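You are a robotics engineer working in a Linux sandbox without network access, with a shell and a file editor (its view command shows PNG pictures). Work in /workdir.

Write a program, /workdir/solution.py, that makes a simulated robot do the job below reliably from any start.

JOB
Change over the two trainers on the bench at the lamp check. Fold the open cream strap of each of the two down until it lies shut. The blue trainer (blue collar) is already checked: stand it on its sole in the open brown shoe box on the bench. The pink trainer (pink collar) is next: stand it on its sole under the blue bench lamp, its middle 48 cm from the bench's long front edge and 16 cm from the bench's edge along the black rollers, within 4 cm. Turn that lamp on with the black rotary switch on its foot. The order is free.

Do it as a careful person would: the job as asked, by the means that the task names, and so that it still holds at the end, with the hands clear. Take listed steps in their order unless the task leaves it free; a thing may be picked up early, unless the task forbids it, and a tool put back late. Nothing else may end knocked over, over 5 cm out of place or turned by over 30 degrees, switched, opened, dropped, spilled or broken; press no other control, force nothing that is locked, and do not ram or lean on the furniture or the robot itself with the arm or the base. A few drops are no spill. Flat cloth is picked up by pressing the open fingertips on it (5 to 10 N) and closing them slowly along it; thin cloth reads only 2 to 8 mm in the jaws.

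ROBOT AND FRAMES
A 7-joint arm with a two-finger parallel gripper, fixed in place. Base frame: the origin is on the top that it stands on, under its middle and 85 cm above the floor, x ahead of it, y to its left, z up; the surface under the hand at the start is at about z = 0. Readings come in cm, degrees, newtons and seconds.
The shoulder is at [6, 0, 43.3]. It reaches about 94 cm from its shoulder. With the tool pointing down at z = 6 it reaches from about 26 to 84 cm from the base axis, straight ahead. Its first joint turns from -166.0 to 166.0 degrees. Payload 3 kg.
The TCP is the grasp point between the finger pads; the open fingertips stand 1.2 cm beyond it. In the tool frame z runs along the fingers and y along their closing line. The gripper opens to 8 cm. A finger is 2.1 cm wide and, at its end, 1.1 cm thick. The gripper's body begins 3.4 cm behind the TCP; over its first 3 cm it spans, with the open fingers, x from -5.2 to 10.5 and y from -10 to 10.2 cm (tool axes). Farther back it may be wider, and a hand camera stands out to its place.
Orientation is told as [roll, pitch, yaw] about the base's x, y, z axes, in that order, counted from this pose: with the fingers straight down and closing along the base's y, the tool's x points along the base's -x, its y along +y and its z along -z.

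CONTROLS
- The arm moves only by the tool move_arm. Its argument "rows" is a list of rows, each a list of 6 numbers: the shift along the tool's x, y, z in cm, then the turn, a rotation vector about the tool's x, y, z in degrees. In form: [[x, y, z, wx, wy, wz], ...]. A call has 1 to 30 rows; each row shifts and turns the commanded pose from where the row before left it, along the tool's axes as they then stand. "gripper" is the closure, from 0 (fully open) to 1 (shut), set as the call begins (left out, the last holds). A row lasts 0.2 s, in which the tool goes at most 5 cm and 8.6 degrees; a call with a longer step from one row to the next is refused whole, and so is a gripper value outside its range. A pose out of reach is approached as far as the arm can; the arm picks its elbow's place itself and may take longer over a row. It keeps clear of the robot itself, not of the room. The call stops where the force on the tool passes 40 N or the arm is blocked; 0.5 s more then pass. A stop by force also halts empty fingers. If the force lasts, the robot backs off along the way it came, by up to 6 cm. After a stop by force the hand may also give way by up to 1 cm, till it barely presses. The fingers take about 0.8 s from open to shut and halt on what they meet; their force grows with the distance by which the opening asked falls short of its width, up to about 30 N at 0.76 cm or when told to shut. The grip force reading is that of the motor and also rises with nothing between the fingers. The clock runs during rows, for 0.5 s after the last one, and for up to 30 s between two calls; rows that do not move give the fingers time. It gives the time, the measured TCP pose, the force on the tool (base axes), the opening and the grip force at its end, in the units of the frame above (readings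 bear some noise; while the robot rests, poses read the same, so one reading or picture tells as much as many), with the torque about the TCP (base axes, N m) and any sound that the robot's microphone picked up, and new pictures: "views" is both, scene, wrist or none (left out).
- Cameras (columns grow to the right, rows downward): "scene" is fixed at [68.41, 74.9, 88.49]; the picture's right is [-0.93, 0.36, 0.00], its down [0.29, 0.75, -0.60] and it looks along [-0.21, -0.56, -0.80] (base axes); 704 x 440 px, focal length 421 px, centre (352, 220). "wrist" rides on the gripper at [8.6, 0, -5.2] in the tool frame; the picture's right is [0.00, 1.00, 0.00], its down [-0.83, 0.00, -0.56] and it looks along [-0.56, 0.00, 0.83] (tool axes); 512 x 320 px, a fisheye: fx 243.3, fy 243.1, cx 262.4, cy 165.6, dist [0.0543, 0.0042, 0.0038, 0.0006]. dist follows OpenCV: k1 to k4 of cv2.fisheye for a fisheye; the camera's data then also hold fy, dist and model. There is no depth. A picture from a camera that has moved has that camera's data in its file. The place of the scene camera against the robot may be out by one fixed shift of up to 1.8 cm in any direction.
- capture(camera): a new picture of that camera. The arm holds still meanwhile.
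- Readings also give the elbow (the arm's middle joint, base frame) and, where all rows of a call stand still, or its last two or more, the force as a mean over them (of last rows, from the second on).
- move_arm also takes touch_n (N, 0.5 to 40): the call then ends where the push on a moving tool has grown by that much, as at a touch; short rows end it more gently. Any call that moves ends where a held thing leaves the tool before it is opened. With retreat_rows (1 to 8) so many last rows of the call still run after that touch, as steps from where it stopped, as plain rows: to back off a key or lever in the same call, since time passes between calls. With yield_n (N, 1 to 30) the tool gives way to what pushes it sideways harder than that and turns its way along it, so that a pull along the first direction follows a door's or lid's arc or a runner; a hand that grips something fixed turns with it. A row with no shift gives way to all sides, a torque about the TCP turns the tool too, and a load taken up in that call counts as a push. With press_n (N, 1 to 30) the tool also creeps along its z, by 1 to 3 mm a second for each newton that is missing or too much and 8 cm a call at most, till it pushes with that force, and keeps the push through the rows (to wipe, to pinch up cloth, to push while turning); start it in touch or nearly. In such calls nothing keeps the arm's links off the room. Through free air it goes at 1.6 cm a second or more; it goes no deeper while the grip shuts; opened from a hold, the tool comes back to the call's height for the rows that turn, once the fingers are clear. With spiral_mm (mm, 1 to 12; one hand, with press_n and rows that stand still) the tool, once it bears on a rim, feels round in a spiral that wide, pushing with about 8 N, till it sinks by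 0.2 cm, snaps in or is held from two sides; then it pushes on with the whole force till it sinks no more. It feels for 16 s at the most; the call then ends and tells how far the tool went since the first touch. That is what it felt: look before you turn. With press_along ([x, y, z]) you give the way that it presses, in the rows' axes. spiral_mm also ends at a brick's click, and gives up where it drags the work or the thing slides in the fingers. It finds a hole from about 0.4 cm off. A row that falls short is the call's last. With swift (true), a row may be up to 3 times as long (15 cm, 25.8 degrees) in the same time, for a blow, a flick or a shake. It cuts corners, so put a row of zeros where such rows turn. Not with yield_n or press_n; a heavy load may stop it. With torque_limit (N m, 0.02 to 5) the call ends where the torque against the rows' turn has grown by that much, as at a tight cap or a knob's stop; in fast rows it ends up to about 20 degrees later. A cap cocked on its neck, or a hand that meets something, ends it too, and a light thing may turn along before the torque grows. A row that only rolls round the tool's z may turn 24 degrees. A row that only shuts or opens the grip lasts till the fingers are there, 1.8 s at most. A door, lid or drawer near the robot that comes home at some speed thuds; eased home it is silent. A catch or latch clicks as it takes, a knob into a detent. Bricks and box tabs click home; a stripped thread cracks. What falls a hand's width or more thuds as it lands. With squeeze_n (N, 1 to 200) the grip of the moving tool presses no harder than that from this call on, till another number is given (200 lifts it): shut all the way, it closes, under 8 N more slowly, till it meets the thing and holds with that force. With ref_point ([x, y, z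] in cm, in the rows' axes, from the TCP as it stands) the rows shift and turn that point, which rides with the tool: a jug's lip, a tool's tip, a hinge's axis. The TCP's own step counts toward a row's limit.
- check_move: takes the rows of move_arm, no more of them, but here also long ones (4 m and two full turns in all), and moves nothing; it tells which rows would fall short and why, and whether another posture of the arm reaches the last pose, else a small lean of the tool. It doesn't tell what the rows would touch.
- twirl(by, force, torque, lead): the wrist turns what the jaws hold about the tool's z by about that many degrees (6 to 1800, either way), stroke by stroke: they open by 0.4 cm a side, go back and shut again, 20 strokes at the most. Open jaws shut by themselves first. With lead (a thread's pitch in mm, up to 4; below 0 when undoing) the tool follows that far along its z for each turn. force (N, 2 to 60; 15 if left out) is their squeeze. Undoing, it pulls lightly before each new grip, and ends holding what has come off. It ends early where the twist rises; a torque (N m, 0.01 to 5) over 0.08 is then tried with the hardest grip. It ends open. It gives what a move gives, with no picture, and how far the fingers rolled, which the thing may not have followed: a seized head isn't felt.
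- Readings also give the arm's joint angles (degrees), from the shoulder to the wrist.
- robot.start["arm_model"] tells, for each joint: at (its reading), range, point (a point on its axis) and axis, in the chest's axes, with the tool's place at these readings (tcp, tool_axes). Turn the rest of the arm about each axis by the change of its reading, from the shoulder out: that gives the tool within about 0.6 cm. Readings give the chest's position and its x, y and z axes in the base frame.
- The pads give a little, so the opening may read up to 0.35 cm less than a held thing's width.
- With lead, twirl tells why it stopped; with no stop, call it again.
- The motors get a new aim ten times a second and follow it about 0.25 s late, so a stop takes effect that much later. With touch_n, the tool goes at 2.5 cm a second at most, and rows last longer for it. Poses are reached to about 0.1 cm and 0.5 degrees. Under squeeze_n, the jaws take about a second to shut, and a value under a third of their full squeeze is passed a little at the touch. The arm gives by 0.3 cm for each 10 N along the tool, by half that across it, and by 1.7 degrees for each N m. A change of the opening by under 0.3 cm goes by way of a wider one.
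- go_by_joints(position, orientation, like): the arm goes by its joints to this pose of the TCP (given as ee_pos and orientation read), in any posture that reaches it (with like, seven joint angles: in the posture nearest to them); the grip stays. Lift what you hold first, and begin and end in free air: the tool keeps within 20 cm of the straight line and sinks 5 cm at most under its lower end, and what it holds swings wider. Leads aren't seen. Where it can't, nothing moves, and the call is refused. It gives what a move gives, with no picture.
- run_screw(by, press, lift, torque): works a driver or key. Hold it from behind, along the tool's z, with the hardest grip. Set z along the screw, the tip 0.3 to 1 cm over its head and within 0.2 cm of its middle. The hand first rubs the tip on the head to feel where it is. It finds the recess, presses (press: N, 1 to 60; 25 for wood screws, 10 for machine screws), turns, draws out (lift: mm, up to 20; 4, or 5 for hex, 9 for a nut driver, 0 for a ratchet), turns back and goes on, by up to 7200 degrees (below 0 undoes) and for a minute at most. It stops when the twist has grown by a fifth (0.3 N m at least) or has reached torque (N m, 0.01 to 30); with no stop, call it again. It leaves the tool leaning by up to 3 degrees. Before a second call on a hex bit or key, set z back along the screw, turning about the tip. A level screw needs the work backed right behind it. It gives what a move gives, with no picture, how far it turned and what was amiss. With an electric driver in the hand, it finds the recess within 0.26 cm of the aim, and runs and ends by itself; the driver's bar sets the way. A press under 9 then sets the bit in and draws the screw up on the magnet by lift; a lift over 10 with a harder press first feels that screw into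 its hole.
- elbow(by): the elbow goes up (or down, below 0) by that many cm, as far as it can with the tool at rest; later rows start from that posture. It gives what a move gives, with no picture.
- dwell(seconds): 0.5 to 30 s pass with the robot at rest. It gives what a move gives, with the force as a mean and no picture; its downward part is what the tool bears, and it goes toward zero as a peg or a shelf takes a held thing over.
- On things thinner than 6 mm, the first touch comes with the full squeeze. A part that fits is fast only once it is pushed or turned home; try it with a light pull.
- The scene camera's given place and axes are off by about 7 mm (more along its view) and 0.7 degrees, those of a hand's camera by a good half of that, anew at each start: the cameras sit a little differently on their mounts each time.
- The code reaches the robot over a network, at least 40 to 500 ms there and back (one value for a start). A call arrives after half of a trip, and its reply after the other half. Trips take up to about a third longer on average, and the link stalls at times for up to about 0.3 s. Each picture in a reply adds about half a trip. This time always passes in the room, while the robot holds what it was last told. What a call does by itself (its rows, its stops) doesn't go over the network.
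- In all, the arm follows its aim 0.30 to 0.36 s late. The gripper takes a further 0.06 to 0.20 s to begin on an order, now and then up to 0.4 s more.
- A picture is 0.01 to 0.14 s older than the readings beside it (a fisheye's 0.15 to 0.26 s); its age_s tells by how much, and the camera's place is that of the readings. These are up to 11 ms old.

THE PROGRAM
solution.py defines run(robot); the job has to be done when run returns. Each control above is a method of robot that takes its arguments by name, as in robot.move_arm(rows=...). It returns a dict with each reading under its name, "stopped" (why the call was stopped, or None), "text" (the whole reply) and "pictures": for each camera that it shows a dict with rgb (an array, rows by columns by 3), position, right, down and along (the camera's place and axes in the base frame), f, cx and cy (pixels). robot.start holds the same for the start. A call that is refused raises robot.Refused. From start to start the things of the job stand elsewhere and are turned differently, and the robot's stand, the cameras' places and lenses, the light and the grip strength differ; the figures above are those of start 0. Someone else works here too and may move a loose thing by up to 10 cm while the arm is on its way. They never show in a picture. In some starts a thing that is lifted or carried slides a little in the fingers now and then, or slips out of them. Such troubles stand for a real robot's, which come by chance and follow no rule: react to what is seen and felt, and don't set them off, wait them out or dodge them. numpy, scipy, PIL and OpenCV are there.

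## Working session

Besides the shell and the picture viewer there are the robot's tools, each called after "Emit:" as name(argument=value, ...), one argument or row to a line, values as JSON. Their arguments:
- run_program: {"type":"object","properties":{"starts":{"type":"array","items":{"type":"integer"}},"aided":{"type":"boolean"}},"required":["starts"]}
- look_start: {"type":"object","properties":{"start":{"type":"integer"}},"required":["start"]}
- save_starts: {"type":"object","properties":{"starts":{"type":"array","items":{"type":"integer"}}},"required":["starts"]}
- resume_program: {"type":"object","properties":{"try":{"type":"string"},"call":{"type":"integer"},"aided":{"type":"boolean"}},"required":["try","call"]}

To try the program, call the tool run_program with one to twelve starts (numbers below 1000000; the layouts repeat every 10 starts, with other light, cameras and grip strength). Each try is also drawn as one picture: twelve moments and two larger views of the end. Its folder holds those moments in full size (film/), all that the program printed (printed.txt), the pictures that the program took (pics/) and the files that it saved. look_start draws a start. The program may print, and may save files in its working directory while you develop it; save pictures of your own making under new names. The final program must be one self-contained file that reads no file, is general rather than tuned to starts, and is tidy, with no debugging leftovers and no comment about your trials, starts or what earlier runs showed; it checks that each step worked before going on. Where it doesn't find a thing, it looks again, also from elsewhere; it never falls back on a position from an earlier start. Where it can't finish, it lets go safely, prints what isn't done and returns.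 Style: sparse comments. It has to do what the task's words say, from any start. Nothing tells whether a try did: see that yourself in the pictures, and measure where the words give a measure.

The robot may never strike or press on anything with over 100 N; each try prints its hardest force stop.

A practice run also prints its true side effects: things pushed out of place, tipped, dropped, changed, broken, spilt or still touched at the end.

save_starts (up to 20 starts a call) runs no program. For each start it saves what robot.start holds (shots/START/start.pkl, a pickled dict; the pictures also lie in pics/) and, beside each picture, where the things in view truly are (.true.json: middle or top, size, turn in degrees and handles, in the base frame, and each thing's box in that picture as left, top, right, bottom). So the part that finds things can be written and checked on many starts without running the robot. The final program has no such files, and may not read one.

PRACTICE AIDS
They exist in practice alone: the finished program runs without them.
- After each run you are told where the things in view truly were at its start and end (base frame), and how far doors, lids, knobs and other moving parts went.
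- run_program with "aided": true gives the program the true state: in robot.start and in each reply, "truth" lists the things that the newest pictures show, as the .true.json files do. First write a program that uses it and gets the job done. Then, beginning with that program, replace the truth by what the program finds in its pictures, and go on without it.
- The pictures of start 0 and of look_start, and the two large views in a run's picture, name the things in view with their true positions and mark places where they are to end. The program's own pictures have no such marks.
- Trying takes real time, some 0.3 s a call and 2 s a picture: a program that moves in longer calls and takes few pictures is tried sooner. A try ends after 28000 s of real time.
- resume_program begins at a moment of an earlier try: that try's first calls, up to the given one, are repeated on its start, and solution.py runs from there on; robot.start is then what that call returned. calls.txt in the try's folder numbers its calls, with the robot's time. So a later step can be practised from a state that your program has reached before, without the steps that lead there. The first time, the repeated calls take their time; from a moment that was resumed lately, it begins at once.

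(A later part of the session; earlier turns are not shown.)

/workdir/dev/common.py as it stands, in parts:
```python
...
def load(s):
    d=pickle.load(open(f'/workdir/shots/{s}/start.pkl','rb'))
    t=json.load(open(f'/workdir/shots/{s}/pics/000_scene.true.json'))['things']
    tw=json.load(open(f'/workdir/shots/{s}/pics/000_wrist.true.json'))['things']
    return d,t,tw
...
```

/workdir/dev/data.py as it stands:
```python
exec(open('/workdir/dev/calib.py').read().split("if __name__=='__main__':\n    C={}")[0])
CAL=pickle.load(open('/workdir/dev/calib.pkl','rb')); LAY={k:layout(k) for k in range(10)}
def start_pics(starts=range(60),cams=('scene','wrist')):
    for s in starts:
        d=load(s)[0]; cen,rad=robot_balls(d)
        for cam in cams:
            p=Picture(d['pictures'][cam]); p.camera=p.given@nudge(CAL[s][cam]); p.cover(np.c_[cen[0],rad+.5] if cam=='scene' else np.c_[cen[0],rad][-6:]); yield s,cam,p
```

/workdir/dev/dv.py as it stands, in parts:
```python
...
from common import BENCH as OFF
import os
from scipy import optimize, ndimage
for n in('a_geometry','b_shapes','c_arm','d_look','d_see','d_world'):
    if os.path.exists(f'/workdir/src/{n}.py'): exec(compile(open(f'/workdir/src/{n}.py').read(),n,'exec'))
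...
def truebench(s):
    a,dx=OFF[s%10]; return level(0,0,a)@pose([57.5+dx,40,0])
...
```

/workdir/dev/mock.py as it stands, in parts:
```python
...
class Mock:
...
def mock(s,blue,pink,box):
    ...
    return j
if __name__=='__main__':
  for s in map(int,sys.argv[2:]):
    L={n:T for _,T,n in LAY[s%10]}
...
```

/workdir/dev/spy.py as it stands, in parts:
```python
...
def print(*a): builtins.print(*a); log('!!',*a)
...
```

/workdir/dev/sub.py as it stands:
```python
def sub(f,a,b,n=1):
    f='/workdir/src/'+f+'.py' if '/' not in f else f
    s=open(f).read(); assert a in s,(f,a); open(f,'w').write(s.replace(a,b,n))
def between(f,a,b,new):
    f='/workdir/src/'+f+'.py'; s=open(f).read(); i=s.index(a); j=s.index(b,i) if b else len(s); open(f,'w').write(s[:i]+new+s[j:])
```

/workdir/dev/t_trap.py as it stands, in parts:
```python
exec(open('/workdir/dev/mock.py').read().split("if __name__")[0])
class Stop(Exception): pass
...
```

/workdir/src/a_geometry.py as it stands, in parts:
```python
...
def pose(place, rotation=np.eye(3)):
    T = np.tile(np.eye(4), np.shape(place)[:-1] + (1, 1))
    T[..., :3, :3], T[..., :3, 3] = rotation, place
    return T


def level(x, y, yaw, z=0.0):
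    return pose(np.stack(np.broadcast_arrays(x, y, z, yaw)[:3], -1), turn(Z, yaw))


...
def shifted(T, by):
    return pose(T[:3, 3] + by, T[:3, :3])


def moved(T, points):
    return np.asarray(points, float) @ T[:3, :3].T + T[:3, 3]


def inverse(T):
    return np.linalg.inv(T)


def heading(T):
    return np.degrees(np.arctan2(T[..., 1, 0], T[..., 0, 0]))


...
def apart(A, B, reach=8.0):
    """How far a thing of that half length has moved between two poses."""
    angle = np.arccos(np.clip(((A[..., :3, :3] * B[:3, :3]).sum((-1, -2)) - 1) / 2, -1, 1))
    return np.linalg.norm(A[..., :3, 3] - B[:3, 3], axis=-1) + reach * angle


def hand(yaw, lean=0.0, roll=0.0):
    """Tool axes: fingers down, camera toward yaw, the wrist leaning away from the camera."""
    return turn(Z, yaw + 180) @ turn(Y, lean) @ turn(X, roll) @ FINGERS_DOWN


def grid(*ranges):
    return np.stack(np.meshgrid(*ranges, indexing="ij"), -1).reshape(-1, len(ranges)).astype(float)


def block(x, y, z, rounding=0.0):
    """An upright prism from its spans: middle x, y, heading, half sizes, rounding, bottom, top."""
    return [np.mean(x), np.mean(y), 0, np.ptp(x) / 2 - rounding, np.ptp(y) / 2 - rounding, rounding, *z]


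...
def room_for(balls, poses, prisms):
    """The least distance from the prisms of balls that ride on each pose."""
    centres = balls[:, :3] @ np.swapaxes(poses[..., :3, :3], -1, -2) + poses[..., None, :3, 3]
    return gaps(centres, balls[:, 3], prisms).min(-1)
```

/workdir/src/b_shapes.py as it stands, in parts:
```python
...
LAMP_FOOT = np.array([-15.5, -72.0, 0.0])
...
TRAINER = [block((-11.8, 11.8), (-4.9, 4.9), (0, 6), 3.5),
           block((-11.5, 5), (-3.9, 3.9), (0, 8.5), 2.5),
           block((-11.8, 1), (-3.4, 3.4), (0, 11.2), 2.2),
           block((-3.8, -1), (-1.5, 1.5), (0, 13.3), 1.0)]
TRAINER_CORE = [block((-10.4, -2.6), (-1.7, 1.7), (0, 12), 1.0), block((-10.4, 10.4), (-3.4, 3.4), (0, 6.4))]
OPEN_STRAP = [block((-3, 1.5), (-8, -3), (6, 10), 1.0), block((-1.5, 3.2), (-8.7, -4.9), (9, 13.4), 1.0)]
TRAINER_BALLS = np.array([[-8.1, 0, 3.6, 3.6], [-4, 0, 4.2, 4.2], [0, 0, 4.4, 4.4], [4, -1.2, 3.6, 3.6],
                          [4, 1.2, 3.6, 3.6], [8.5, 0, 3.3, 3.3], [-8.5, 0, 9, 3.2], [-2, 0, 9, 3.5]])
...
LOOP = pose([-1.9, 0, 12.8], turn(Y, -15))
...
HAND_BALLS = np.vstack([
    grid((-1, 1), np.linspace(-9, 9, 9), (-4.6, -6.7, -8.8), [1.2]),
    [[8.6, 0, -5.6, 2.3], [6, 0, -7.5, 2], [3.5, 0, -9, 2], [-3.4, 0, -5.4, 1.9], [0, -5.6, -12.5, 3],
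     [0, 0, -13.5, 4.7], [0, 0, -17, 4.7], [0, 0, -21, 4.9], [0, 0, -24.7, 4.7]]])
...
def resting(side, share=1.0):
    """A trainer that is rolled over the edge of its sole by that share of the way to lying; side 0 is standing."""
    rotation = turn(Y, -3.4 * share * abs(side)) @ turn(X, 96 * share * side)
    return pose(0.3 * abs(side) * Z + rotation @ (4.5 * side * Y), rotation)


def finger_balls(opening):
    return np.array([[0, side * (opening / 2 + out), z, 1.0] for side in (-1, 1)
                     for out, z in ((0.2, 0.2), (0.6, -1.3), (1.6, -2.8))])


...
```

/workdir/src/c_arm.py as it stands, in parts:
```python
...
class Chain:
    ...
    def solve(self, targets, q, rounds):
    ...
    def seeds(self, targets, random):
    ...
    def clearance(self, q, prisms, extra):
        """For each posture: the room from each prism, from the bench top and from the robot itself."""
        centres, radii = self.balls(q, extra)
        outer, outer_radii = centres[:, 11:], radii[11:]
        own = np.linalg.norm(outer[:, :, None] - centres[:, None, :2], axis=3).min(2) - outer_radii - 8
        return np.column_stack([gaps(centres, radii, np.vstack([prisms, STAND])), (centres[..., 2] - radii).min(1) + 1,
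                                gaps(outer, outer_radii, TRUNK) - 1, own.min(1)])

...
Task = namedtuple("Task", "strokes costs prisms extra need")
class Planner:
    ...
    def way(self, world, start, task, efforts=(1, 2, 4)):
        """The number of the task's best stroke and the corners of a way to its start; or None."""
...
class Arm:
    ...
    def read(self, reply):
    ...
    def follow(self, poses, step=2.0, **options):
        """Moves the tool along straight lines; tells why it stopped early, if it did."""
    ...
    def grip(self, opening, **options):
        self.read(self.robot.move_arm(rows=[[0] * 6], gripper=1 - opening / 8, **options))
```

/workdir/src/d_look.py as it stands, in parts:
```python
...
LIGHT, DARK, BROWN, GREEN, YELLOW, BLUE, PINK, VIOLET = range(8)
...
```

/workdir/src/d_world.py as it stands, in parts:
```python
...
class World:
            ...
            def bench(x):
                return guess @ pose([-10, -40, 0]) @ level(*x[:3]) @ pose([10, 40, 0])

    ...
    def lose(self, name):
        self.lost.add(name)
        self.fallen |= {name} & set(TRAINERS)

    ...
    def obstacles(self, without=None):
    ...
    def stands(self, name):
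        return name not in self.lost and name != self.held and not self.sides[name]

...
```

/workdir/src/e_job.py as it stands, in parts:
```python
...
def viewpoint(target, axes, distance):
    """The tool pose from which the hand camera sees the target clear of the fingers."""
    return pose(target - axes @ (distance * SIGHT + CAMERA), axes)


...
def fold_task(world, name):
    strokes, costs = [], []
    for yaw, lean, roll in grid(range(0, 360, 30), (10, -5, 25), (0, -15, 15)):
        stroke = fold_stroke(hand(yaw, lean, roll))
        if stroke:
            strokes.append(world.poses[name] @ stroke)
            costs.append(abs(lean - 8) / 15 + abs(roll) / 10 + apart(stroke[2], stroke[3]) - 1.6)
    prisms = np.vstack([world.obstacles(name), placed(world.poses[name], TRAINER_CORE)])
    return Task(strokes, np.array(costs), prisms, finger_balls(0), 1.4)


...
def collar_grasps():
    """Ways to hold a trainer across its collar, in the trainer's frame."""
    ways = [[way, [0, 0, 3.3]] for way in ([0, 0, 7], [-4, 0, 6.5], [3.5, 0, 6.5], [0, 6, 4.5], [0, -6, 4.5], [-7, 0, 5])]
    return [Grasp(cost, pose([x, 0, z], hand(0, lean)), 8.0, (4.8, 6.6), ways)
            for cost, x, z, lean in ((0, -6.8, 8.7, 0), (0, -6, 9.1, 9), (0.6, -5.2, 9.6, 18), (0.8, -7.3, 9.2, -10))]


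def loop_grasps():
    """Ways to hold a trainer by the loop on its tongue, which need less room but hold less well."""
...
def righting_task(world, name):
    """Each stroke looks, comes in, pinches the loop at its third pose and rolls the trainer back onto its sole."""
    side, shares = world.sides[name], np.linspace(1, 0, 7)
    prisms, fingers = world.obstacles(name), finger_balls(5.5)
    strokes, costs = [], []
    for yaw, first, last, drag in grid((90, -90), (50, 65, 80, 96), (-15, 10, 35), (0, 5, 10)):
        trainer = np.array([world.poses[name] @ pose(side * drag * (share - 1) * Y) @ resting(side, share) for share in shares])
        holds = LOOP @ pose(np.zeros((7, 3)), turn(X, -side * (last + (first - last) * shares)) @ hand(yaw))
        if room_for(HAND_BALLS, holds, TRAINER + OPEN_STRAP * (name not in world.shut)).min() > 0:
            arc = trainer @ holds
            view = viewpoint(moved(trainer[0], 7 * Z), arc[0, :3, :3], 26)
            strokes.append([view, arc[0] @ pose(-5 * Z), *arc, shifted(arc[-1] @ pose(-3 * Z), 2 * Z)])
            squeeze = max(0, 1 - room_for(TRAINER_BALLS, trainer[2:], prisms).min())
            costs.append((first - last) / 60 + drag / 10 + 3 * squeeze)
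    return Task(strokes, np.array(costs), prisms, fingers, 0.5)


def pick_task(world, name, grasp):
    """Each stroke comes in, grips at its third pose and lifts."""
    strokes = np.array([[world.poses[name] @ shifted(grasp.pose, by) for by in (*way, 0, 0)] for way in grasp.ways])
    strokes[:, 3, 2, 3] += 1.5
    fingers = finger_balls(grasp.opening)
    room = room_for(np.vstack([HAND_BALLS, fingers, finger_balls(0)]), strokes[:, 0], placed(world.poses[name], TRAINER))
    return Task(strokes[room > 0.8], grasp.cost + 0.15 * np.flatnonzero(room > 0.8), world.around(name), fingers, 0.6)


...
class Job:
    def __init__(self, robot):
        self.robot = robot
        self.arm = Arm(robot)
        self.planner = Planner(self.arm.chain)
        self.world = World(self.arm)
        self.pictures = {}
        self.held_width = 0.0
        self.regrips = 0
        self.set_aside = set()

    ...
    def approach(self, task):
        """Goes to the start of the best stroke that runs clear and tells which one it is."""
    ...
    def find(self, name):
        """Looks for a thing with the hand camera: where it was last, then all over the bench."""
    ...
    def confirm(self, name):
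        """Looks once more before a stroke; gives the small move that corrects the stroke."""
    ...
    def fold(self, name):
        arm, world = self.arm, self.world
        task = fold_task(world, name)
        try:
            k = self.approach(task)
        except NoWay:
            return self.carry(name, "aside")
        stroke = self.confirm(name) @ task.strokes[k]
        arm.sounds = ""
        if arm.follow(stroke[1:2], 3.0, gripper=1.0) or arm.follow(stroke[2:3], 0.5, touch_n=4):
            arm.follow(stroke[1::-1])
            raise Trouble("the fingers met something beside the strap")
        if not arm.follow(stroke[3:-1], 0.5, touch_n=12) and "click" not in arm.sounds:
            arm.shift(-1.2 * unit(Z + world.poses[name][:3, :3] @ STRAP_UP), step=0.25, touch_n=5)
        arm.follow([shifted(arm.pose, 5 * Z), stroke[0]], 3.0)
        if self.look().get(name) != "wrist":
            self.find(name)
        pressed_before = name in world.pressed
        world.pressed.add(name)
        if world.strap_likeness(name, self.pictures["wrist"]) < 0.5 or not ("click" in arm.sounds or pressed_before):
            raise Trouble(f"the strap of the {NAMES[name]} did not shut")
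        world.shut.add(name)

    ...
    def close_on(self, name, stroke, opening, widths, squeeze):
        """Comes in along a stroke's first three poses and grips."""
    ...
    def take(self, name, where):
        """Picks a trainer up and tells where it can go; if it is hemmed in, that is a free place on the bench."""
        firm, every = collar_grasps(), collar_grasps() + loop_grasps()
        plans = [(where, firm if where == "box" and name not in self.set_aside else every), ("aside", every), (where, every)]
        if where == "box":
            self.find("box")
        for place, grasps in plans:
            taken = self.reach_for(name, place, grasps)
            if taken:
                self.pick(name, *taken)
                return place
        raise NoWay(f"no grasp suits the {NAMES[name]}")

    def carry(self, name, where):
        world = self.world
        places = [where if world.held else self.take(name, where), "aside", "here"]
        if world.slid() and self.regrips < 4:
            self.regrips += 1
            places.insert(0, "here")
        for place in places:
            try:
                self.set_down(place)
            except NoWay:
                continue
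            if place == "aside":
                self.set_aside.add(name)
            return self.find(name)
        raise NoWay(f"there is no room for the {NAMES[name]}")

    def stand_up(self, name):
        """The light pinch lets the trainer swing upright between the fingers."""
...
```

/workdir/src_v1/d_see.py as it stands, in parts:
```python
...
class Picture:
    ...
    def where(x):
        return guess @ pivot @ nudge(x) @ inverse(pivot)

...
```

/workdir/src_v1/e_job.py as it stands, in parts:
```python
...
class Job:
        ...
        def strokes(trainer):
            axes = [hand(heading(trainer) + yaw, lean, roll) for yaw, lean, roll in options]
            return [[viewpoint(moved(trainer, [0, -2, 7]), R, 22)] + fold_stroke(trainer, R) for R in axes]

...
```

```bash
cd /workdir; cat > dev/t_why.py <<'E'
exec(open('/workdir/dev/mock.py').read().split("if __name__=='__main__':\n  for")[0])
def setup(s):
    L={n:T for _,T,n in LAY[s%10]}; r=Mock(load(s)[0]); j=Job(r); r.job=j; w=j.world; B=truebench(s)
    w.bench=B; w.poses=dict(lamp=B@pose(LAMP_FOOT),blue=L[BLUE],pink=L[PINK],box=L[BROWN]); w.lost=set(); return j,w
def why(j,task,top=8):
    ch=j.arm.chain; st=np.array(task.strokes); idx=np.repeat(np.arange(len(st)),30); q,ok=ch.solve(st[idx,0],ch.seeds(st[idx,0],np.random.default_rng(0)),30)
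    R=[]
    for k in range(st.shape[1]):
        q,g=ch.solve(st[idx,k],q,6); ok&=g; R.append(ch.clearance(q,task.prisms,task.extra))
    R=np.array(R); m=np.where(ok,R.min((0,2)),-99); seen=set()
    for i in np.argsort(-m):
        if idx[i] in seen: continue
        seen.add(idx[i]); k,p=np.unravel_index(R[:,i].argmin(),R[:,i].shape); T=inverse(j.world.bench)@st[idx[i],2]
        print(idx[i],'room %.1f'%m[i],'pose',k,'prism',p,'of',len(task.prisms),'hand x',T[:3,0].round(1),'z',T[:3,2].round(1))
        if len(seen)>=top: break
if __name__=='__main__':
  for s in(1,4):
    j,w=setup(s); w.poses['blue']=w.poses['box']; w.shut.add('blue'); T=inverse(w.bench)@w.poses['pink']; print(T[:2,3],heading(T),moved(inverse(w.bench),[0,0,0])); why(j,fold_task(w,'pink'))
E
python dev/t_why.py
```

```text
[-13.16 -17.58] 114.00000000000001 [-57.5 -40.    0. ]
24 room 0.8 pose 2 prism 19 of 25 hand x [-0.9 -0.4 -0.1] z [ 0.2 -0.2 -1. ]
30 room 0.0 pose 2 prism 19 of 25 hand x [-0.6 -0.8  0.2] z [ 0.1 -0.3 -1. ]
60 room -0.0 pose 2 prism 19 of 25 hand x [ 0.6  0.8 -0.1] z [ 0.2 -0.2 -1. ]
16 room -0.1 pose 2 prism 19 of 25 hand x [-1.   0.1 -0.1] z [ 0.1 -0.3 -1. ]
21 room -0.3 pose 2 prism 19 of 25 hand x [-0.9 -0.4  0.2] z [-0.  -0.3 -1. ]
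53 room -0.3 pose 5 prism 19 of 25 hand x [ 1.  -0.1 -0.1] z [-0.1 -0.2 -1. ]
15 room -0.3 pose 2 prism 19 of 25 hand x [-1.   0.1 -0.1] z [ 0.1 -0.  -1. ]
52 room -0.5 pose 2 prism 19 of 25 hand x [ 1.  -0.1 -0.1] z [-0.1  0.3 -1. ]
[-13.75 -16.67] 62.0 [-52.5 -40.    0. ]
64 room 1.2 pose 10 prism 23 of 25 hand x [0.8 0.5 0.4] z [ 0.2  0.4 -0.9]
3 room 0.9 pose 4 prism 20 of 25 hand x [0.4 0.8 0.4] z [ 0.2  0.4 -0.9]
52 room 0.9 pose 2 prism 20 of 25 hand x [ 0.5 -0.8 -0.1] z [ 0.2  0.2 -1. ]
32 room 0.8 pose 2 prism 20 of 25 hand x [-1.  -0.  -0.1] z [ 0.1  0.  -1. ]
39 room 0.8 pose 2 prism 20 of 25 hand x [-0.8 -0.5 -0.1] z [ 0.1  0.  -1. ]
23 room 0.7 pose 2 prism 20 of 25 hand x [-0.9  0.5 -0.1] z [ 0.1 -0.  -1. ]
25 room 0.6 pose 10 prism 23 of 25 hand x [-0.9  0.5 -0.1] z [ 0.2  0.2 -1. ]
33 room 0.6 pose 10 prism 23 of 25 hand x [-1.  -0.  -0.1] z [ 0.1  0.3 -1. ]
```

```bash
cd /workdir; python - <<'E'
exec(open('dev/sub.py').read())
between('b_shapes','TRAINER_CORE =','OPEN_STRAP =','TRAINER_CORE = [block((-10.9, -2.1), (-2.2, 2.2), (0, 12.5), 1.5), block((-10.9, 10.9), (-3.9, 3.9), (0, 6.9), 0.5)]\n')
sub('e_job','prisms, finger_balls(0), 1.4)','prisms, finger_balls(0), 0.7)')
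between('e_job','        firm, every =','        for place, grasps in plans','''        every = collar_grasps() + loop_grasps()
        plans = [(where, every), ("aside", every)]
        if where == "box":
            self.find("box")
            plans = [(where, collar_grasps())] + (plans if self.set_aside[name] > 1 else plans[::-1])
''')
sub('e_job','self.set_aside = set()','self.set_aside = Counter()')
sub('e_job','''            if place == "aside":
                self.set_aside.add(name)
''','''            self.set_aside[name] += place == "aside"
''')
E
dev/build dev/spy.py; export OMP_NUM_THREADS=1; (python dev/mock.py l 1 2 > /tmp/m1 2>&1 & python dev/mock.py l 4 3 > /tmp/m2 2>&1; wait); cat /tmp/m1 /tmp/m2 | cut -c1-900; sed -n 150,160p runs/019_start24/calls.txt | cut -c1-200
```

```text
1 OK 47s/48 surv 2s/2 fold 4s/2 reac 0s/0 reac 5s/3 G2/2,5,-0 pick 0s/0 set_>aside(-10,-38,-150) 1s/1 reac 3s/3 G6/0,0,1 pick 0s/0 set_>box(15,-15,-23) 1s/5 fold 4s/3 swit 6s/7 reac 11s/2 G2/3,3,-0 pick 0s/0 set_>lamp(-16,-48,-180) 1s/3
2 OK 74s/62 NOROUTE NOROUTE surv 20s/4 reac 9s/7 G6/2,-0,1 pick 0s/0 set_>aside(-10,-38,-150) 2s/6 fold 13s/14 fold 5s/2 reac 2s/3 G6/2,-0,1 pick 0s/0 set_>box(18,-16,-28) 1s/6 fold 3s/4 swit 5s/11 reac 14s/3 G6/2,-0,1 pick 0s/0 set_>lamp(-16,-48,-120) 2s/4
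4 OK 48s/58 surv 0s/1 NOROUTE fold 8s/6 NOROUTE reac 4s/3 G6/2,-0,1 pick 0s/0 set_>box(17,-14,-18) 1s/8 fold 4s/5 NOROUTE swit 11s/12 reac 12s/4 G6/3,-0,1 pick 0s/0 set_>lamp(-16,-48,-165) 1s/4
3 OK 67s/50 surv 3s/3 reac 9s/5 G6/2,-0,1 pick 0s/0 set_>aside(-10,-34,-90) 2s/4 fold 15s/10 fold 5s/3 reac 5s/3 G6/2,-0,1 pick 0s/0 set_>box(17,-13,-56) 1s/3 fold 7s/2 swit 7s/8 reac 12s/3 G6/2,-0,1 pick 0s/0 set_>lamp(-16,-48,-120) 2s/3
150 288.4 s move_arm
151 288.5 s capture
152 288.6 s capture
153 291.6 s go_by_joints
154 294.1 s go_by_joints
155 294.2 s capture
156 294.4 s capture
157 305.9 s go_by_joints
158 307.7 s go_by_joints
159 307.8 s capture
160 308.0 s capture
```

```bash
cd /workdir; cat > dev/preset.py <<'E'

_survey=Job.survey
def survey(j):
    w=j.world; w.shut|={'blue','pink'}; w.lit=True; w.fallen.add('pink'); j.arm.grip(8.0); _survey(j)
Job.survey=survey
E
dev/build dev/spy.py dev/preset.py
```

```text
(no output)
```

Emit:
resume_program(
  try="019_start24",
  call=154,
  aided=true,
)

```text
start 24: the program ran to its end; ended at 317 s after 13 calls; force stops 0; side effects: shoe tipped; shoe was dropped, not set down; picture: runs/021_start24/film.png
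truly, at the start (base frame, cm): hook-and-loop strap middle [24.9, -31.8, 9.6], turned to 110.1 degrees (shut 0.0, open 120.0); left trainer middle [19.6, -36.3, 6.6], turned 135.0 degrees; box top [67.8, -30.2, 0.4], turned 129.0 degrees; hook-and-loop strap middle [45.3, -17.7, 9.6], turned to 110.1 degrees (shut 0.0, open 120.0); left trainer middle [43.9, -10.9, 6.6], turned 17.0 degrees; bench UV spot top [19.1, -33.2, 0.0], turned 135.0 degrees; bench lamp switch middle [4.3, -48.1, 4.3], turned to 0.0 degrees (shut 0.0, open 60.0); lid middle [13.8, -53.4, 14.4], turned 135.0 degrees; water bottle middle [13.8, -53.4, 7.4], turned 135.0 degrees; conveyor speed switch middle [55.2, -35.4, 34.0], turned to 0.0 degrees (shut 0.0, open 60.0); ledge lamp switch middle [55.2, -35.4, 42.5], turned to 60.0 degrees (shut 0.0, open 60.0); conveyor roller middle [26.6, -50.5, -1.7], turned to 0.0 degrees (shut 0.0, open 360.0); conveyor roller middle [30.2, -54.1, -1.7], turned to 0.0 degrees (shut 0.0, open 360.0); conveyor stop button middle [60.3, -40.5, 34.0], slid to -0.0 (shut 0.0, open 0.4); outfeed curtain strip middle [46.2, -70.6, 11.2], turned to -0.0 degrees (shut 0.0, open 80.0); heater switch middle [60.3, -40.5, 42.5], turned to 60.0 degrees (shut 0.0, open 60.0)
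truly, at the end (base frame, cm): hook-and-loop strap middle [66.7, -30.4, 9.8], turned to -0.0 degrees (shut 0.0, open 120.0); left trainer middle [66.9, -31.1, 7.0], turned -65.0 degrees; hook-and-loop strap middle [28.3, -31.4, 3.5], turned to 0.0 degrees (shut 0.0, open 120.0); left trainer middle [30.6, -29.8, 4.0], turned 111.0 degrees; bench UV spot top [19.1, -33.2, 0.0], turned 135.0 degrees; bench lamp switch middle [4.3, -48.1, 4.3], turned to 60.0 degrees (shut 0.0, open 60.0); conveyor speed switch middle [55.2, -35.4, 34.0], turned to 0.0 degrees (shut 0.0, open 60.0); ledge lamp switch middle [55.2, -35.4, 42.5], turned to 60.0 degrees (shut 0.0, open 60.0); conveyor stop button middle [60.3, -40.5, 34.0], slid to -0.0 (shut 0.0, open 0.4); heater switch middle [60.3, -40.5, 42.5], turned to 60.0 degrees (shut 0.0, open 60.0); conveyor start button middle [65.4, -45.6, 34.0], slid to -0.0 (shut 0.0, open 0.4); main switch middle [65.4, -45.6, 42.5], turned to 60.0 degrees (shut 0.0, open 60.0); shoe box middle [67.8, -30.2, 7.5], turned 129.0 degrees
truly, parts that move: hook-and-loop strap turns from 0 (shut) to 120 (open) degrees: 110.1 at the start, 110.1 to 110.1 on the way, 110.1 at the end; hook-and-loop strap turns from 0 (shut) to 120 (open) degrees: 110.1 at the start, -0 to 110.1 on the way, -0 at the end; bench lamp switch turns from 0 (shut) to 60 (open) degrees: 0 at the start, 0 to 60 on the way, 60 at the end; conveyor speed switch turns from 0 (shut) to 60 (open) degrees: 0 at the start, 0 to 0 on the way, 0 at the end; ledge lamp switch turns from 0 (shut) to 60 (open) degrees: 60 at the start, 60 to 60 on the way, 60 at the end; conveyor roller turns from 0 (shut) to 360 (open) degrees: 0 at the start, -1.6 to 0 on the way, -1.6 at the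 end; conveyor roller turns from 0 (shut) to 360 (open) degrees: 0 at the start, 0 to 0 on the way, 0 at the end; conveyor stop button slides from 0 (shut) to 4 (open) mm: -0 at the start, -0 to -0 on the way, -0 at the end
the arm found no clear way
the arm found no clear way
the arm found no clear way
Not done: stand the pink trainer under the lamp
```

```bash
cd /workdir; dev/lg 021 250
```

```text
   1 295.7 move n1 [39.16, -26.89, 22.07] F[-0.7, 0.5, -0.3] w7.95  
SURVEY
  look | blue wrist [ 17.5 -14.5   0. ] -24 t0 s0.34 E1.0/-4/t0 | pink wrist [ -7.1 -33.8   4.8] 156 t96 s0.21 E0.1/-0/t96 | box wrist [ 16.7 -13.7  -0. ] -6 t0 s0.60
   4 307.0 go_b n0 [ -7.1 -24.   27.5] F[0.3, -0.3, -0.2] w7.95  
   5 308.5 go_b n0 [ -8.9 -22.1  33.7] F[-0.2, 1.3, 0.1] w7.95  
  look | blue wrist [ 17.3 -14.7  -0. ] -21 t0 s0.49 E0.7/-1/t0 | pink wrist [ -7.1 -33.7   4.8] 156 t96 s0.27 E0.1/-0/t96 | box wrist [ 16.7 -13.8  -0. ] -7 t0 s0.50
STAND_UP pink
!! the arm found no clear way
  look | blue wrist [ 17.3 -14.8  -0. ] -20 t0 s0.49 E0.7/-1/t0 | pink wrist [ -7.1 -33.7   4.8] 156 t96 s0.25 E0.1/-0/t96 | box wrist [ 16.7 -13.8  -0. ] -7 t0 s0.50
STAND_UP pink
!! the arm found no clear way
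  look | blue wrist [ 17.3 -14.8  -0. ] -21 t0 s0.48 E0.7/-1/t0 | pink wrist [ -7.1 -33.7   4.8] 156 t96 s0.25 E0.1/-0/t96 | box wrist [ 16.7 -13.8  -0. ] -7 t0 s0.51
STAND_UP pink
!! the arm found no clear way
  look | blue wrist [ 17.3 -14.8  -0. ] -20 t0 s0.49 E0.7/-1/t0 | pink wrist [ -7.1 -33.7   4.8] 156 t96 s0.25 E0.1/-0/t96 | box wrist [ 16.7 -13.8  -0. ] -7 t0 s0.51
!! Not done: stand the pink trainer under the lamp
cpu 18.893050016
```

```bash
cd /workdir; python - <<'E'
exec(open('dev/sub.py').read())
sub('e_job','''            view = viewpoint(moved(trainer[0], 7 * Z), arc[0, :3, :3], 26)
            strokes.append([view, arc[0] @ pose(-5 * Z), *arc,''','''            strokes.append([shifted(arc[0] @ pose(-4 * Z), 5 * Z), arc[0] @ pose(-4 * Z), *arc,''')
sub('e_job','Each stroke looks, comes in,','Each stroke comes in,')
sub('e_job','''        k = self.approach(task)
        stroke = self.confirm(name) @ task.strokes[k]
        self.close_on(name, stroke, 5.5''','''        stroke = task.strokes[self.approach(task)]
        self.close_on(name, stroke, 5.5''')
E
cat > dev/t_right.py <<'E'
exec(open('/workdir/dev/t_why.py').read().split("if __name__=='__main__':\n  for s in(1")[0])
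if sys.argv[1]=='one':
    j,w=setup(4); w.poses['blue']=w.poses['box']; w.shut|={'blue','pink'}; w.sides['pink']=-1
    w.poses['pink']=w.bench@level(-7.1,-33.7,156)@pose(-(resting(-1)[:3,3]*[1,1,0])); t=righting_task(w,'pink'); print(len(t.strokes)); why(j,t); print(j.planner.way(w,j.arm.q,t))
else:
  for s in map(int,sys.argv[1:]):
    j,w=setup(s%10); g=np.random.default_rng(s); w.shut|={'blue','pink'}; name='pink'
    if g.random()<.5: w.poses['blue']=w.poses['box']
    else: name='blue'
    side=g.choice([-1,1]); inbox=name=='blue' and g.random()<.4
    while True:
        T=w.poses['box']@level(*g.uniform([-2,-5,-10],[2,5,10]))@level(0,0,g.choice([0,180]))@level(0,6.6*side,0) if inbox else w.bench@level(*g.uniform([-25,-55,0],[3,-8,360]))
        if room_for(TRAINER_BALLS,shifted(T@resting(side),Z),w.obstacles(name)).min()>.3: break
    w.poses[name]=T; w.sides[name]=side; t0=time.process_time(); t=righting_task(w,name); o=j.planner.way(w,j.arm.q,t)
    b=inverse(w.bench)@T@resting(side)@LOOP
    print(s,name,'inbox' if inbox else '','loop',b[:3,3],'sole',(inverse(w.bench)@T)[:2,3],len(t.strokes),'OK cost %.1f'%t.costs[o[0]] if o else 'NONE','%.0fs'%(time.process_time()-t0),flush=True)
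E
export OMP_NUM_THREADS=1; python dev/t_right.py one; (python dev/t_right.py $(seq 100 119) > /tmp/m1 2>&1 & python dev/t_right.py $(seq 120 139) > /tmp/m2 2>&1; wait); cat /tmp/m1 /tmp/m2
```

```text
45
22 room -0.9 pose 0 prism 14 of 23 hand x [-0.2 -0.9 -0.3] z [ 0.   0.3 -1. ]
23 room -0.9 pose 0 prism 14 of 23 hand x [-0.2 -0.9 -0.3] z [ 0.   0.3 -1. ]
20 room -0.9 pose 0 prism 14 of 23 hand x [-0.2 -0.9 -0.3] z [ 0.   0.3 -1. ]
18 room -0.9 pose 0 prism 14 of 23 hand x [-0.2 -0.9 -0.3] z [ 0.   0.3 -1. ]
26 room -1.2 pose 9 prism 2 of 23 hand x [-0.2 -0.9 -0.3] z [ 0.   0.3 -1. ]
24 room -1.4 pose 9 prism 2 of 23 hand x [-0.2 -0.9 -0.3] z [ 0.   0.3 -1. ]
25 room -2.0 pose 9 prism 3 of 23 hand x [-0.2 -0.9 -0.3] z [ 0.   0.3 -1. ]
21 room -2.1 pose 9 prism 2 of 23 hand x [-0.2 -0.9 -0.3] z [ 0.   0.3 -1. ]
None
100 blue inbox loop [15.76 -5.87  3.32] sole [ 18.01 -19.04] 45 NONE 1s
101 blue  loop [-16.45 -51.87   3.32] sole [ -8.44 -41.17] 45 NONE 1s
102 pink  loop [-15.33  -0.16   3.32] sole [-12.01 -13.11] 45 OK cost 1.4 12s
103 pink  loop [-10.91  -4.69   3.32] sole [-19.9  -14.57] 45 NONE 2s
104 blue inbox loop [16.44 -5.69  3.32] sole [ 18.31 -18.93] 45 NONE 1s
105 blue inbox loop [ 16.93 -15.03   3.32] sole [18.52 -1.76] 45 NONE 1s
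106 blue inbox loop [ 24.64 -17.88   3.32] sole [ 11.83 -14.06] 45 NONE 1s
107 blue  loop [-36.21 -44.92   3.32] sole [-23.84 -49.96] 45 NONE 1s
108 blue inbox loop [ 10.02 -16.61   3.32] sole [14.02 -3.86] 45 NONE 1s
109 blue  loop [-15.26 -43.5    3.32] sole [-20.76 -31.32] 45 NONE 1s
110 blue  loop [-21.68 -51.68   3.32] sole [-10.94 -43.73] 45 OK cost 2.6 3s
111 pink  loop [-24.18 -23.45   3.32] sole [-10.83 -24.07] 45 NONE 1s
112 pink  loop [  2.22 -17.22   3.32] sole [-11.1  -16.13] 45 NONE 1s
113 pink  loop [-15.61 -14.05   3.32] sole [-20.95 -26.31] 45 OK cost 1.3 3s
114 blue  loop [-23.18 -60.78   3.32] sole [-21.94 -47.48] 45 NONE 8s
115 blue  loop [-12.45 -46.62   3.32] sole [ -2.01 -54.96] 45 NONE 2s
116 pink  loop [ -3.34 -27.93   3.32] sole [-16.24 -31.41] 45 NONE 1s
117 blue  loop [-18.32 -32.97   3.32] sole [ -5.46 -36.6 ] 45 NONE 1s
118 blue inbox loop [ 10.47 -19.47   3.32] sole [14.65 -6.78] 45 NONE 1s
119 blue  loop [-21.07 -32.8    3.32] sole [-20.98 -19.44] 45 NONE 1s
120 blue inbox loop [ 20.52 -15.8    3.32] sole [18.85 -2.55] 45 NONE 2s
121 blue  loop [-19.23 -57.     3.32] sole [ -7.03 -51.53] 45 NONE 2s
122 blue inbox loop [15.95 -3.6   3.32] sole [ 17.13 -16.91] 45 NONE 1s
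123 blue inbox loop [ 21.29 -11.87   3.32] sole [  9.89 -18.85] 45 NONE 1s
124 blue  loop [ -5.24 -48.32   3.32] sole [-15.23 -39.45] 45 NONE 2s
125 blue inbox loop [15.73 -6.8   3.32] sole [ 18.83 -19.8 ] 45 NONE 1s
126 pink  loop [-33.86  -0.99   3.32] sole [-23.15  -8.98] 45 OK cost 1.3 2s
127 pink  loop [-3.71 -8.77  3.32] sole [-16.62 -12.23] 45 NONE 1s
128 blue  loop [-18.73 -38.88   3.32] sole [-13.69 -51.25] 45 OK cost 2.6 2s
129 pink  loop [ -2.05 -48.24   3.32] sole [-15.15 -45.64] 45 NONE 7s
130 pink  loop [ -3.28 -33.51   3.32] sole [-16.43 -35.87] 45 NONE 1s
131 blue  loop [-21.7  -37.82   3.32] sole [-20.83 -51.16] 45 NONE 1s
132 pink  loop [  4.76 -42.59   3.32] sole [ -8.31 -45.39] 45 NONE 1s
133 blue inbox loop [ 13.2  -17.81   3.32] sole [23.77 -9.63] 45 NONE 1s
134 blue  loop [-27.7  -54.74   3.32] sole [-23.53 -42.05] 45 NONE 2s
135 blue  loop [-23.43 -33.18   3.32] sole [-16.24 -44.44] 45 NONE 1s
136 pink  loop [-34.13 -42.53   3.32] sole [-21.74 -37.53] 45 NONE 1s
137 blue  loop [ -7.45 -46.4    3.32] sole [ -7.49 -33.03] 45 NONE 1s
138 blue  loop [ -2.21 -59.61   3.32] sole [ -6.81 -47.06] 45 NONE 1s
139 pink  loop [ -9.72 -22.51   3.32] sole [-22.56 -18.8 ] 45 NONE 1s
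```

```bash
cd /workdir; python - <<'E'
exec(open('dev/sub.py').read())
sub('/workdir/dev/t_right.py',"flush=True)","flush=True)\n    if not o and os.environ.get('WHY'): why(j,t,2)")
sub('/workdir/dev/t_right.py',"if sys.argv[1]=='one'","import os\nif sys.argv[1]=='one'")
sub('/workdir/dev/t_why.py',"print(idx[i],'room %.1f'%m[i],","print('     ',idx[i],'reach',len(set(idx[ok])),'room %.1f'%m[i],")
E
export OMP_NUM_THREADS=1 WHY=1; (python dev/t_right.py 100 103 106 109 111 112 116 117  > /tmp/m1 2>&1 & python dev/t_right.py 119 120 127 130 135 137 139 > /tmp/m2 2>&1; wait); cat /tmp/m1 /tmp/m2; python - <<'E'
exec(open('/workdir/dev/data.py').read())
print(load(0)[0]['arm_model']['range'])
E
```

```text
100 blue inbox loop [15.76 -5.87  3.32] sole [ 18.01 -19.04] 45 NONE 2s
      20 reach 9 room -2.4 pose 2 prism 21 of 23 hand x [-0.3  0.9 -0.3] z [ 0.1 -0.3 -1. ]
      18 reach 9 room -2.4 pose 2 prism 21 of 23 hand x [-0.3  0.9 -0.3] z [ 0.1 -0.3 -1. ]
103 pink  loop [-10.91  -4.69   3.32] sole [-19.9  -14.57] 45 NONE 1s
      23 reach 41 room 0.4 pose 1 prism 21 of 23 hand x [ 0.6  0.8 -0.3] z [-0.1 -0.2 -1. ]
      24 reach 41 room 0.4 pose 1 prism 21 of 23 hand x [ 0.6  0.8 -0.3] z [-0.1 -0.2 -1. ]
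106 blue inbox loop [ 24.64 -17.88   3.32] sole [ 11.83 -14.06] 45 NONE 1s
      0 reach 0 room -99.0 pose 0 prism 2 of 23 hand x [ 0.7 -0.1 -0.7] z [-0.7  0.1 -0.7]
      1 reach 0 room -99.0 pose 1 prism 2 of 23 hand x [ 0.7 -0.1 -0.7] z [-0.7  0.1 -0.7]
109 blue  loop [-15.26 -43.5    3.32] sole [-20.76 -31.32] 45 NONE 1s
      18 reach 45 room -0.9 pose 0 prism 14 of 23 hand x [ 0.5 -0.8 -0.3] z [-0.2  0.2 -1. ]
      22 reach 45 room -0.9 pose 0 prism 14 of 23 hand x [ 0.5 -0.8 -0.3] z [-0.2  0.2 -1. ]
111 pink  loop [-24.18 -23.45   3.32] sole [-10.83 -24.07] 45 NONE 1s
      11 reach 33 room -0.8 pose 2 prism 23 of 23 hand x [ 0.8 -0.1  0.5] z [ 0.5 -0.1 -0.9]
      10 reach 33 room -0.8 pose 2 prism 23 of 23 hand x [ 0.8 -0.1  0.5] z [ 0.5 -0.1 -0.9]
112 pink  loop [  2.22 -17.22   3.32] sole [-11.1  -16.13] 45 NONE 1s
      40 reach 40 room -2.8 pose 2 prism 19 of 23 hand x [ 0.9 -0.2 -0.3] z [-0.3  0.1 -1. ]
      41 reach 40 room -2.8 pose 2 prism 19 of 23 hand x [ 0.9 -0.2 -0.3] z [-0.3  0.1 -1. ]
116 pink  loop [ -3.34 -27.93   3.32] sole [-16.24 -31.41] 45 NONE 2s
      36 reach 38 room -2.5 pose 2 prism 22 of 23 hand x [ 0.9  0.2 -0.3] z [-0.3 -0.  -1. ]
      37 reach 38 room -2.5 pose 2 prism 22 of 23 hand x [ 0.9  0.2 -0.3] z [-0.3 -0.  -1. ]
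117 blue  loop [-18.32 -32.97   3.32] sole [ -5.46 -36.6 ] 45 NONE 1s
      26 reach 21 room -0.6 pose 1 prism 23 of 23 hand x [-0.9  0.2 -0.3] z [ 0.3 -0.  -1. ]
      21 reach 21 room -0.6 pose 1 prism 23 of 23 hand x [-0.9  0.2 -0.3] z [ 0.3 -0.  -1. ]
119 blue  loop [-21.07 -32.8    3.32] sole [-20.98 -19.44] 45 NONE 2s
      41 reach 35 room -2.4 pose 2 prism 23 of 23 hand x [-0.1 -1.  -0.3] z [ 0.1  0.3 -1. ]
      40 reach 35 room -2.4 pose 2 prism 23 of 23 hand x [-0.1 -1.  -0.3] z [ 0.1  0.3 -1. ]
120 blue inbox loop [ 20.52 -15.8    3.32] sole [18.85 -2.55] 45 NONE 1s
      0 reach 0 room -99.0 pose 0 prism 2 of 23 hand x [ 0.1 -0.7 -0.7] z [-0.2  0.7 -0.7]
      1 reach 0 room -99.0 pose 0 prism 2 of 23 hand x [ 0.1 -0.7 -0.7] z [-0.2  0.7 -0.7]
127 pink  loop [-3.71 -8.77  3.32] sole [-16.62 -12.23] 45 NONE 1s
      40 reach 23 room -2.2 pose 2 prism 20 of 23 hand x [ 0.9  0.2 -0.3] z [-0.3 -0.  -1. ]
      38 reach 23 room -2.2 pose 2 prism 20 of 23 hand x [ 0.9  0.2 -0.3] z [-0.3 -0.  -1. ]
130 pink  loop [ -3.28 -33.51   3.32] sole [-16.43 -35.87] 45 NONE 1s
      23 reach 37 room -1.4 pose 0 prism 2 of 23 hand x [ 0.9  0.3 -0.3] z [-0.3 -0.1 -1. ]
      22 reach 37 room -1.4 pose 0 prism 2 of 23 hand x [ 0.9  0.3 -0.3] z [-0.3 -0.1 -1. ]
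135 blue  loop [-23.43 -33.18   3.32] sole [-16.24 -44.44] 45 NONE 1s
      41 reach 42 room -3.4 pose 2 prism 23 of 23 hand x [-0.4  0.9 -0.3] z [ 0.1 -0.3 -1. ]
      38 reach 42 room -3.4 pose 2 prism 23 of 23 hand x [-0.4  0.9 -0.3] z [ 0.1 -0.3 -1. ]
137 blue  loop [ -7.45 -46.4    3.32] sole [ -7.49 -33.03] 45 NONE 1s
      18 reach 45 room -0.7 pose 0 prism 14 of 23 hand x [ 0.1 -1.  -0.3] z [-0.1  0.3 -1. ]
      19 reach 45 room -1.0 pose 0 prism 14 of 23 hand x [ 0.1 -1.  -0.3] z [-0.1  0.3 -1. ]
139 pink  loop [ -9.72 -22.51   3.32] sole [-22.56 -18.8 ] 45 NONE 1s
      41 reach 30 room -1.0 pose 1 prism 21 of 23 hand x [ 0.9 -0.4 -0.3] z [-0.3  0.1 -1. ]
      40 reach 30 room -1.0 pose 1 prism 21 of 23 hand x [ 0.9 -0.4 -0.3] z [-0.3  0.1 -1. ]
[[-164.0, 164.0], [-99.0, 99.0], [-164.0, 164.0], [6.0, 174.0], [-164.0, 164.0], [-33.0, 179.0], [-209.0, 119.0]]
```

```bash
cd /workdir; cp src/e_job.py /tmp/e_job_loop.py; python - <<'E'
exec(open('dev/sub.py').read())
between('e_job','def righting_task','def pick_task','''def righting_task(world, name):
    """The shut fingertips come down on the upper edge of the sole and draw it over until the trainer stands."""
    side, prisms, strokes, costs = world.sides[name], world.obstacles(name), [], []
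    rolling = np.array([resting(side, share) for share in np.linspace(1, 0.25, 6)])
    shape = TRAINER + OPEN_STRAP * (name not in world.shut)
    for x, yaw, lean in grid((1, -3, 5), range(0, 360, 30), (0, 18, -15, 32)):
        axes = hand(yaw, lean)
        arc = pose(rolling[:, :3] @ [x, 4.4 * side, 1.9, 1] + 1.05 * side * Y - 1.2 * axes[:, 2], axes)
        if room_for(HAND_BALLS, inverse(rolling) @ arc, shape).min() > 0.3:
            strokes.append(world.poses[name] @ [shifted(arc[0], 5.5 * Z), *arc, shifted(arc[-1], 4 * Z + 1.5 * side * Y)])
            costs.append(abs(x - 1) / 6 + abs(lean) / 20)
    return Task(strokes, np.array(costs), prisms, finger_balls(0), 0.6)


''')
between('e_job','    def stand_up','    def steps','''    def stand_up(self, name):
        arm, world = self.arm, self.world
        task = righting_task(world, name)
        stroke = task.strokes[self.approach(task)]
        arm.grip(0)
        if arm.follow([shifted(stroke[1], -1.2 * Z)], 0.3, touch_n=2.5) and apart(arm.pose, stroke[1], 0) < 1.5:
            arm.follow(arm.pose @ inverse(stroke[1]) @ stroke[2:-1], 0.42, press_n=4, press_along=(-arm.pose[2, :3]).tolist())
            arm.follow([arm.pose @ inverse(stroke[-2]) @ stroke[-1]], 1.0)
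        else:
            arm.follow(stroke[:1])
        world.lose(name)

''')
E
export OMP_NUM_THREADS=1; python dev/t_right.py one; (python dev/t_right.py $(seq 100 119) > /tmp/m1 2>&1 & python dev/t_right.py $(seq 120 139) > /tmp/m2 2>&1; wait); cat /tmp/m1 /tmp/m2
```

```text
13
      12 reach 13 room 0.9 pose 7 prism 20 of 23 hand x [-0.6  0.8  0. ] z [ 0.  0. -1.]
      6 reach 13 room 0.3 pose 7 prism 22 of 23 hand x [-0.4 -0.9  0. ] z [ 0.  0. -1.]
      9 reach 13 room -0.2 pose 7 prism 20 of 23 hand x [ 0.1 -0.8  0.5] z [ 0.1 -0.5 -0.8]
      11 reach 13 room -0.3 pose 7 prism 20 of 23 hand x [-0.1  1.  -0.3] z [ 0.  -0.3 -1. ]
      2 reach 13 room -0.8 pose 7 prism 22 of 23 hand x [ 0.4  0.9 -0.3] z [-0.1 -0.2 -1. ]
      10 reach 13 room -1.1 pose 7 prism 20 of 23 hand x [ 0.4  0.9 -0.3] z [-0.1 -0.2 -1. ]
      7 reach 13 room -1.2 pose 7 prism 20 of 23 hand x [-0.4 -0.9  0.3] z [-0.1 -0.3 -1. ]
      8 reach 13 room -1.3 pose 6 prism 20 of 23 hand x [-0.3 -0.8  0.5] z [-0.2 -0.5 -0.8]
(np.int64(12), [array([-66.83,  10.25,  21.03, 160.7 , -20.78,  10.38,  73.37])])
100 blue inbox loop [15.76 -5.87  3.32] sole [ 18.01 -19.04] 13 NONE 0s
101 blue  loop [-16.45 -51.87   3.32] sole [ -8.44 -41.17] 13 NONE 0s
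102 pink  loop [-15.33  -0.16   3.32] sole [-12.01 -13.11] 13 NONE 14s
103 pink  loop [-10.91  -4.69   3.32] sole [-19.9  -14.57] 13 OK cost 0.8 4s
104 blue inbox loop [16.44 -5.69  3.32] sole [ 18.31 -18.93] 13 NONE 1s
105 blue inbox loop [ 16.93 -15.03   3.32] sole [18.52 -1.76] 13 NONE 1s
106 blue inbox loop [ 24.64 -17.88   3.32] sole [ 11.83 -14.06] 13 NONE 1s
107 blue  loop [-36.21 -44.92   3.32] sole [-23.84 -49.96] 13 NONE 1s
108 blue inbox loop [ 10.02 -16.61   3.32] sole [14.02 -3.86] 13 NONE 0s
109 blue  loop [-15.26 -43.5    3.32] sole [-20.76 -31.32] 13 OK cost 1.6 17s
110 blue  loop [-21.68 -51.68   3.32] sole [-10.94 -43.73] 13 OK cost 2.3 3s
111 pink  loop [-24.18 -23.45   3.32] sole [-10.83 -24.07] 13 NONE 0s
112 pink  loop [  2.22 -17.22   3.32] sole [-11.1  -16.13] 13 OK cost 0.7 15s
113 pink  loop [-15.61 -14.05   3.32] sole [-20.95 -26.31] 13 OK cost 0.8 3s
114 blue  loop [-23.18 -60.78   3.32] sole [-21.94 -47.48] 13 OK cost 2.3 1s
115 blue  loop [-12.45 -46.62   3.32] sole [ -2.01 -54.96] 13 NONE 0s
116 pink  loop [ -3.34 -27.93   3.32] sole [-16.24 -31.41] 13 NONE 1s
117 blue  loop [-18.32 -32.97   3.32] sole [ -5.46 -36.6 ] 13 NONE 0s
118 blue inbox loop [ 10.47 -19.47   3.32] sole [14.65 -6.78] 13 NONE 0s
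119 blue  loop [-21.07 -32.8    3.32] sole [-20.98 -19.44] 13 OK cost 2.3 25s
120 blue inbox loop [ 20.52 -15.8    3.32] sole [18.85 -2.55] 13 NONE 0s
121 blue  loop [-19.23 -57.     3.32] sole [ -7.03 -51.53] 13 NONE 0s
122 blue inbox loop [15.95 -3.6   3.32] sole [ 17.13 -16.91] 13 NONE 0s
123 blue inbox loop [ 21.29 -11.87   3.32] sole [  9.89 -18.85] 13 NONE 0s
124 blue  loop [ -5.24 -48.32   3.32] sole [-15.23 -39.45] 13 OK cost 1.4 1s
125 blue inbox loop [15.73 -6.8   3.32] sole [ 18.83 -19.8 ] 13 NONE 0s
126 pink  loop [-33.86  -0.99   3.32] sole [-23.15  -8.98] 13 OK cost 0.7 2s
127 pink  loop [-3.71 -8.77  3.32] sole [-16.62 -12.23] 13 OK cost 0.7 2s
128 blue  loop [-18.73 -38.88   3.32] sole [-13.69 -51.25] 13 NONE 0s
129 pink  loop [ -2.05 -48.24   3.32] sole [-15.15 -45.64] 13 NONE 0s
130 pink  loop [ -3.28 -33.51   3.32] sole [-16.43 -35.87] 13 OK cost 2.3 1s
131 blue  loop [-21.7  -37.82   3.32] sole [-20.83 -51.16] 13 NONE 1s
132 pink  loop [  4.76 -42.59   3.32] sole [ -8.31 -45.39] 13 NONE 0s
133 blue inbox loop [ 13.2  -17.81   3.32] sole [23.77 -9.63] 13 NONE 0s
134 blue  loop [-27.7  -54.74   3.32] sole [-23.53 -42.05] 13 OK cost 2.3 1s
135 blue  loop [-23.43 -33.18   3.32] sole [-16.24 -44.44] 13 NONE 1s
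136 pink  loop [-34.13 -42.53   3.32] sole [-21.74 -37.53] 13 OK cost 1.6 0s
137 blue  loop [ -7.45 -46.4    3.32] sole [ -7.49 -33.03] 13 NONE 1s
138 blue  loop [ -2.21 -59.61   3.32] sole [ -6.81 -47.06] 13 OK cost 1.6 2s
139 pink  loop [ -9.72 -22.51   3.32] sole [-22.56 -18.8 ] 13 OK cost 0.7 20s
```

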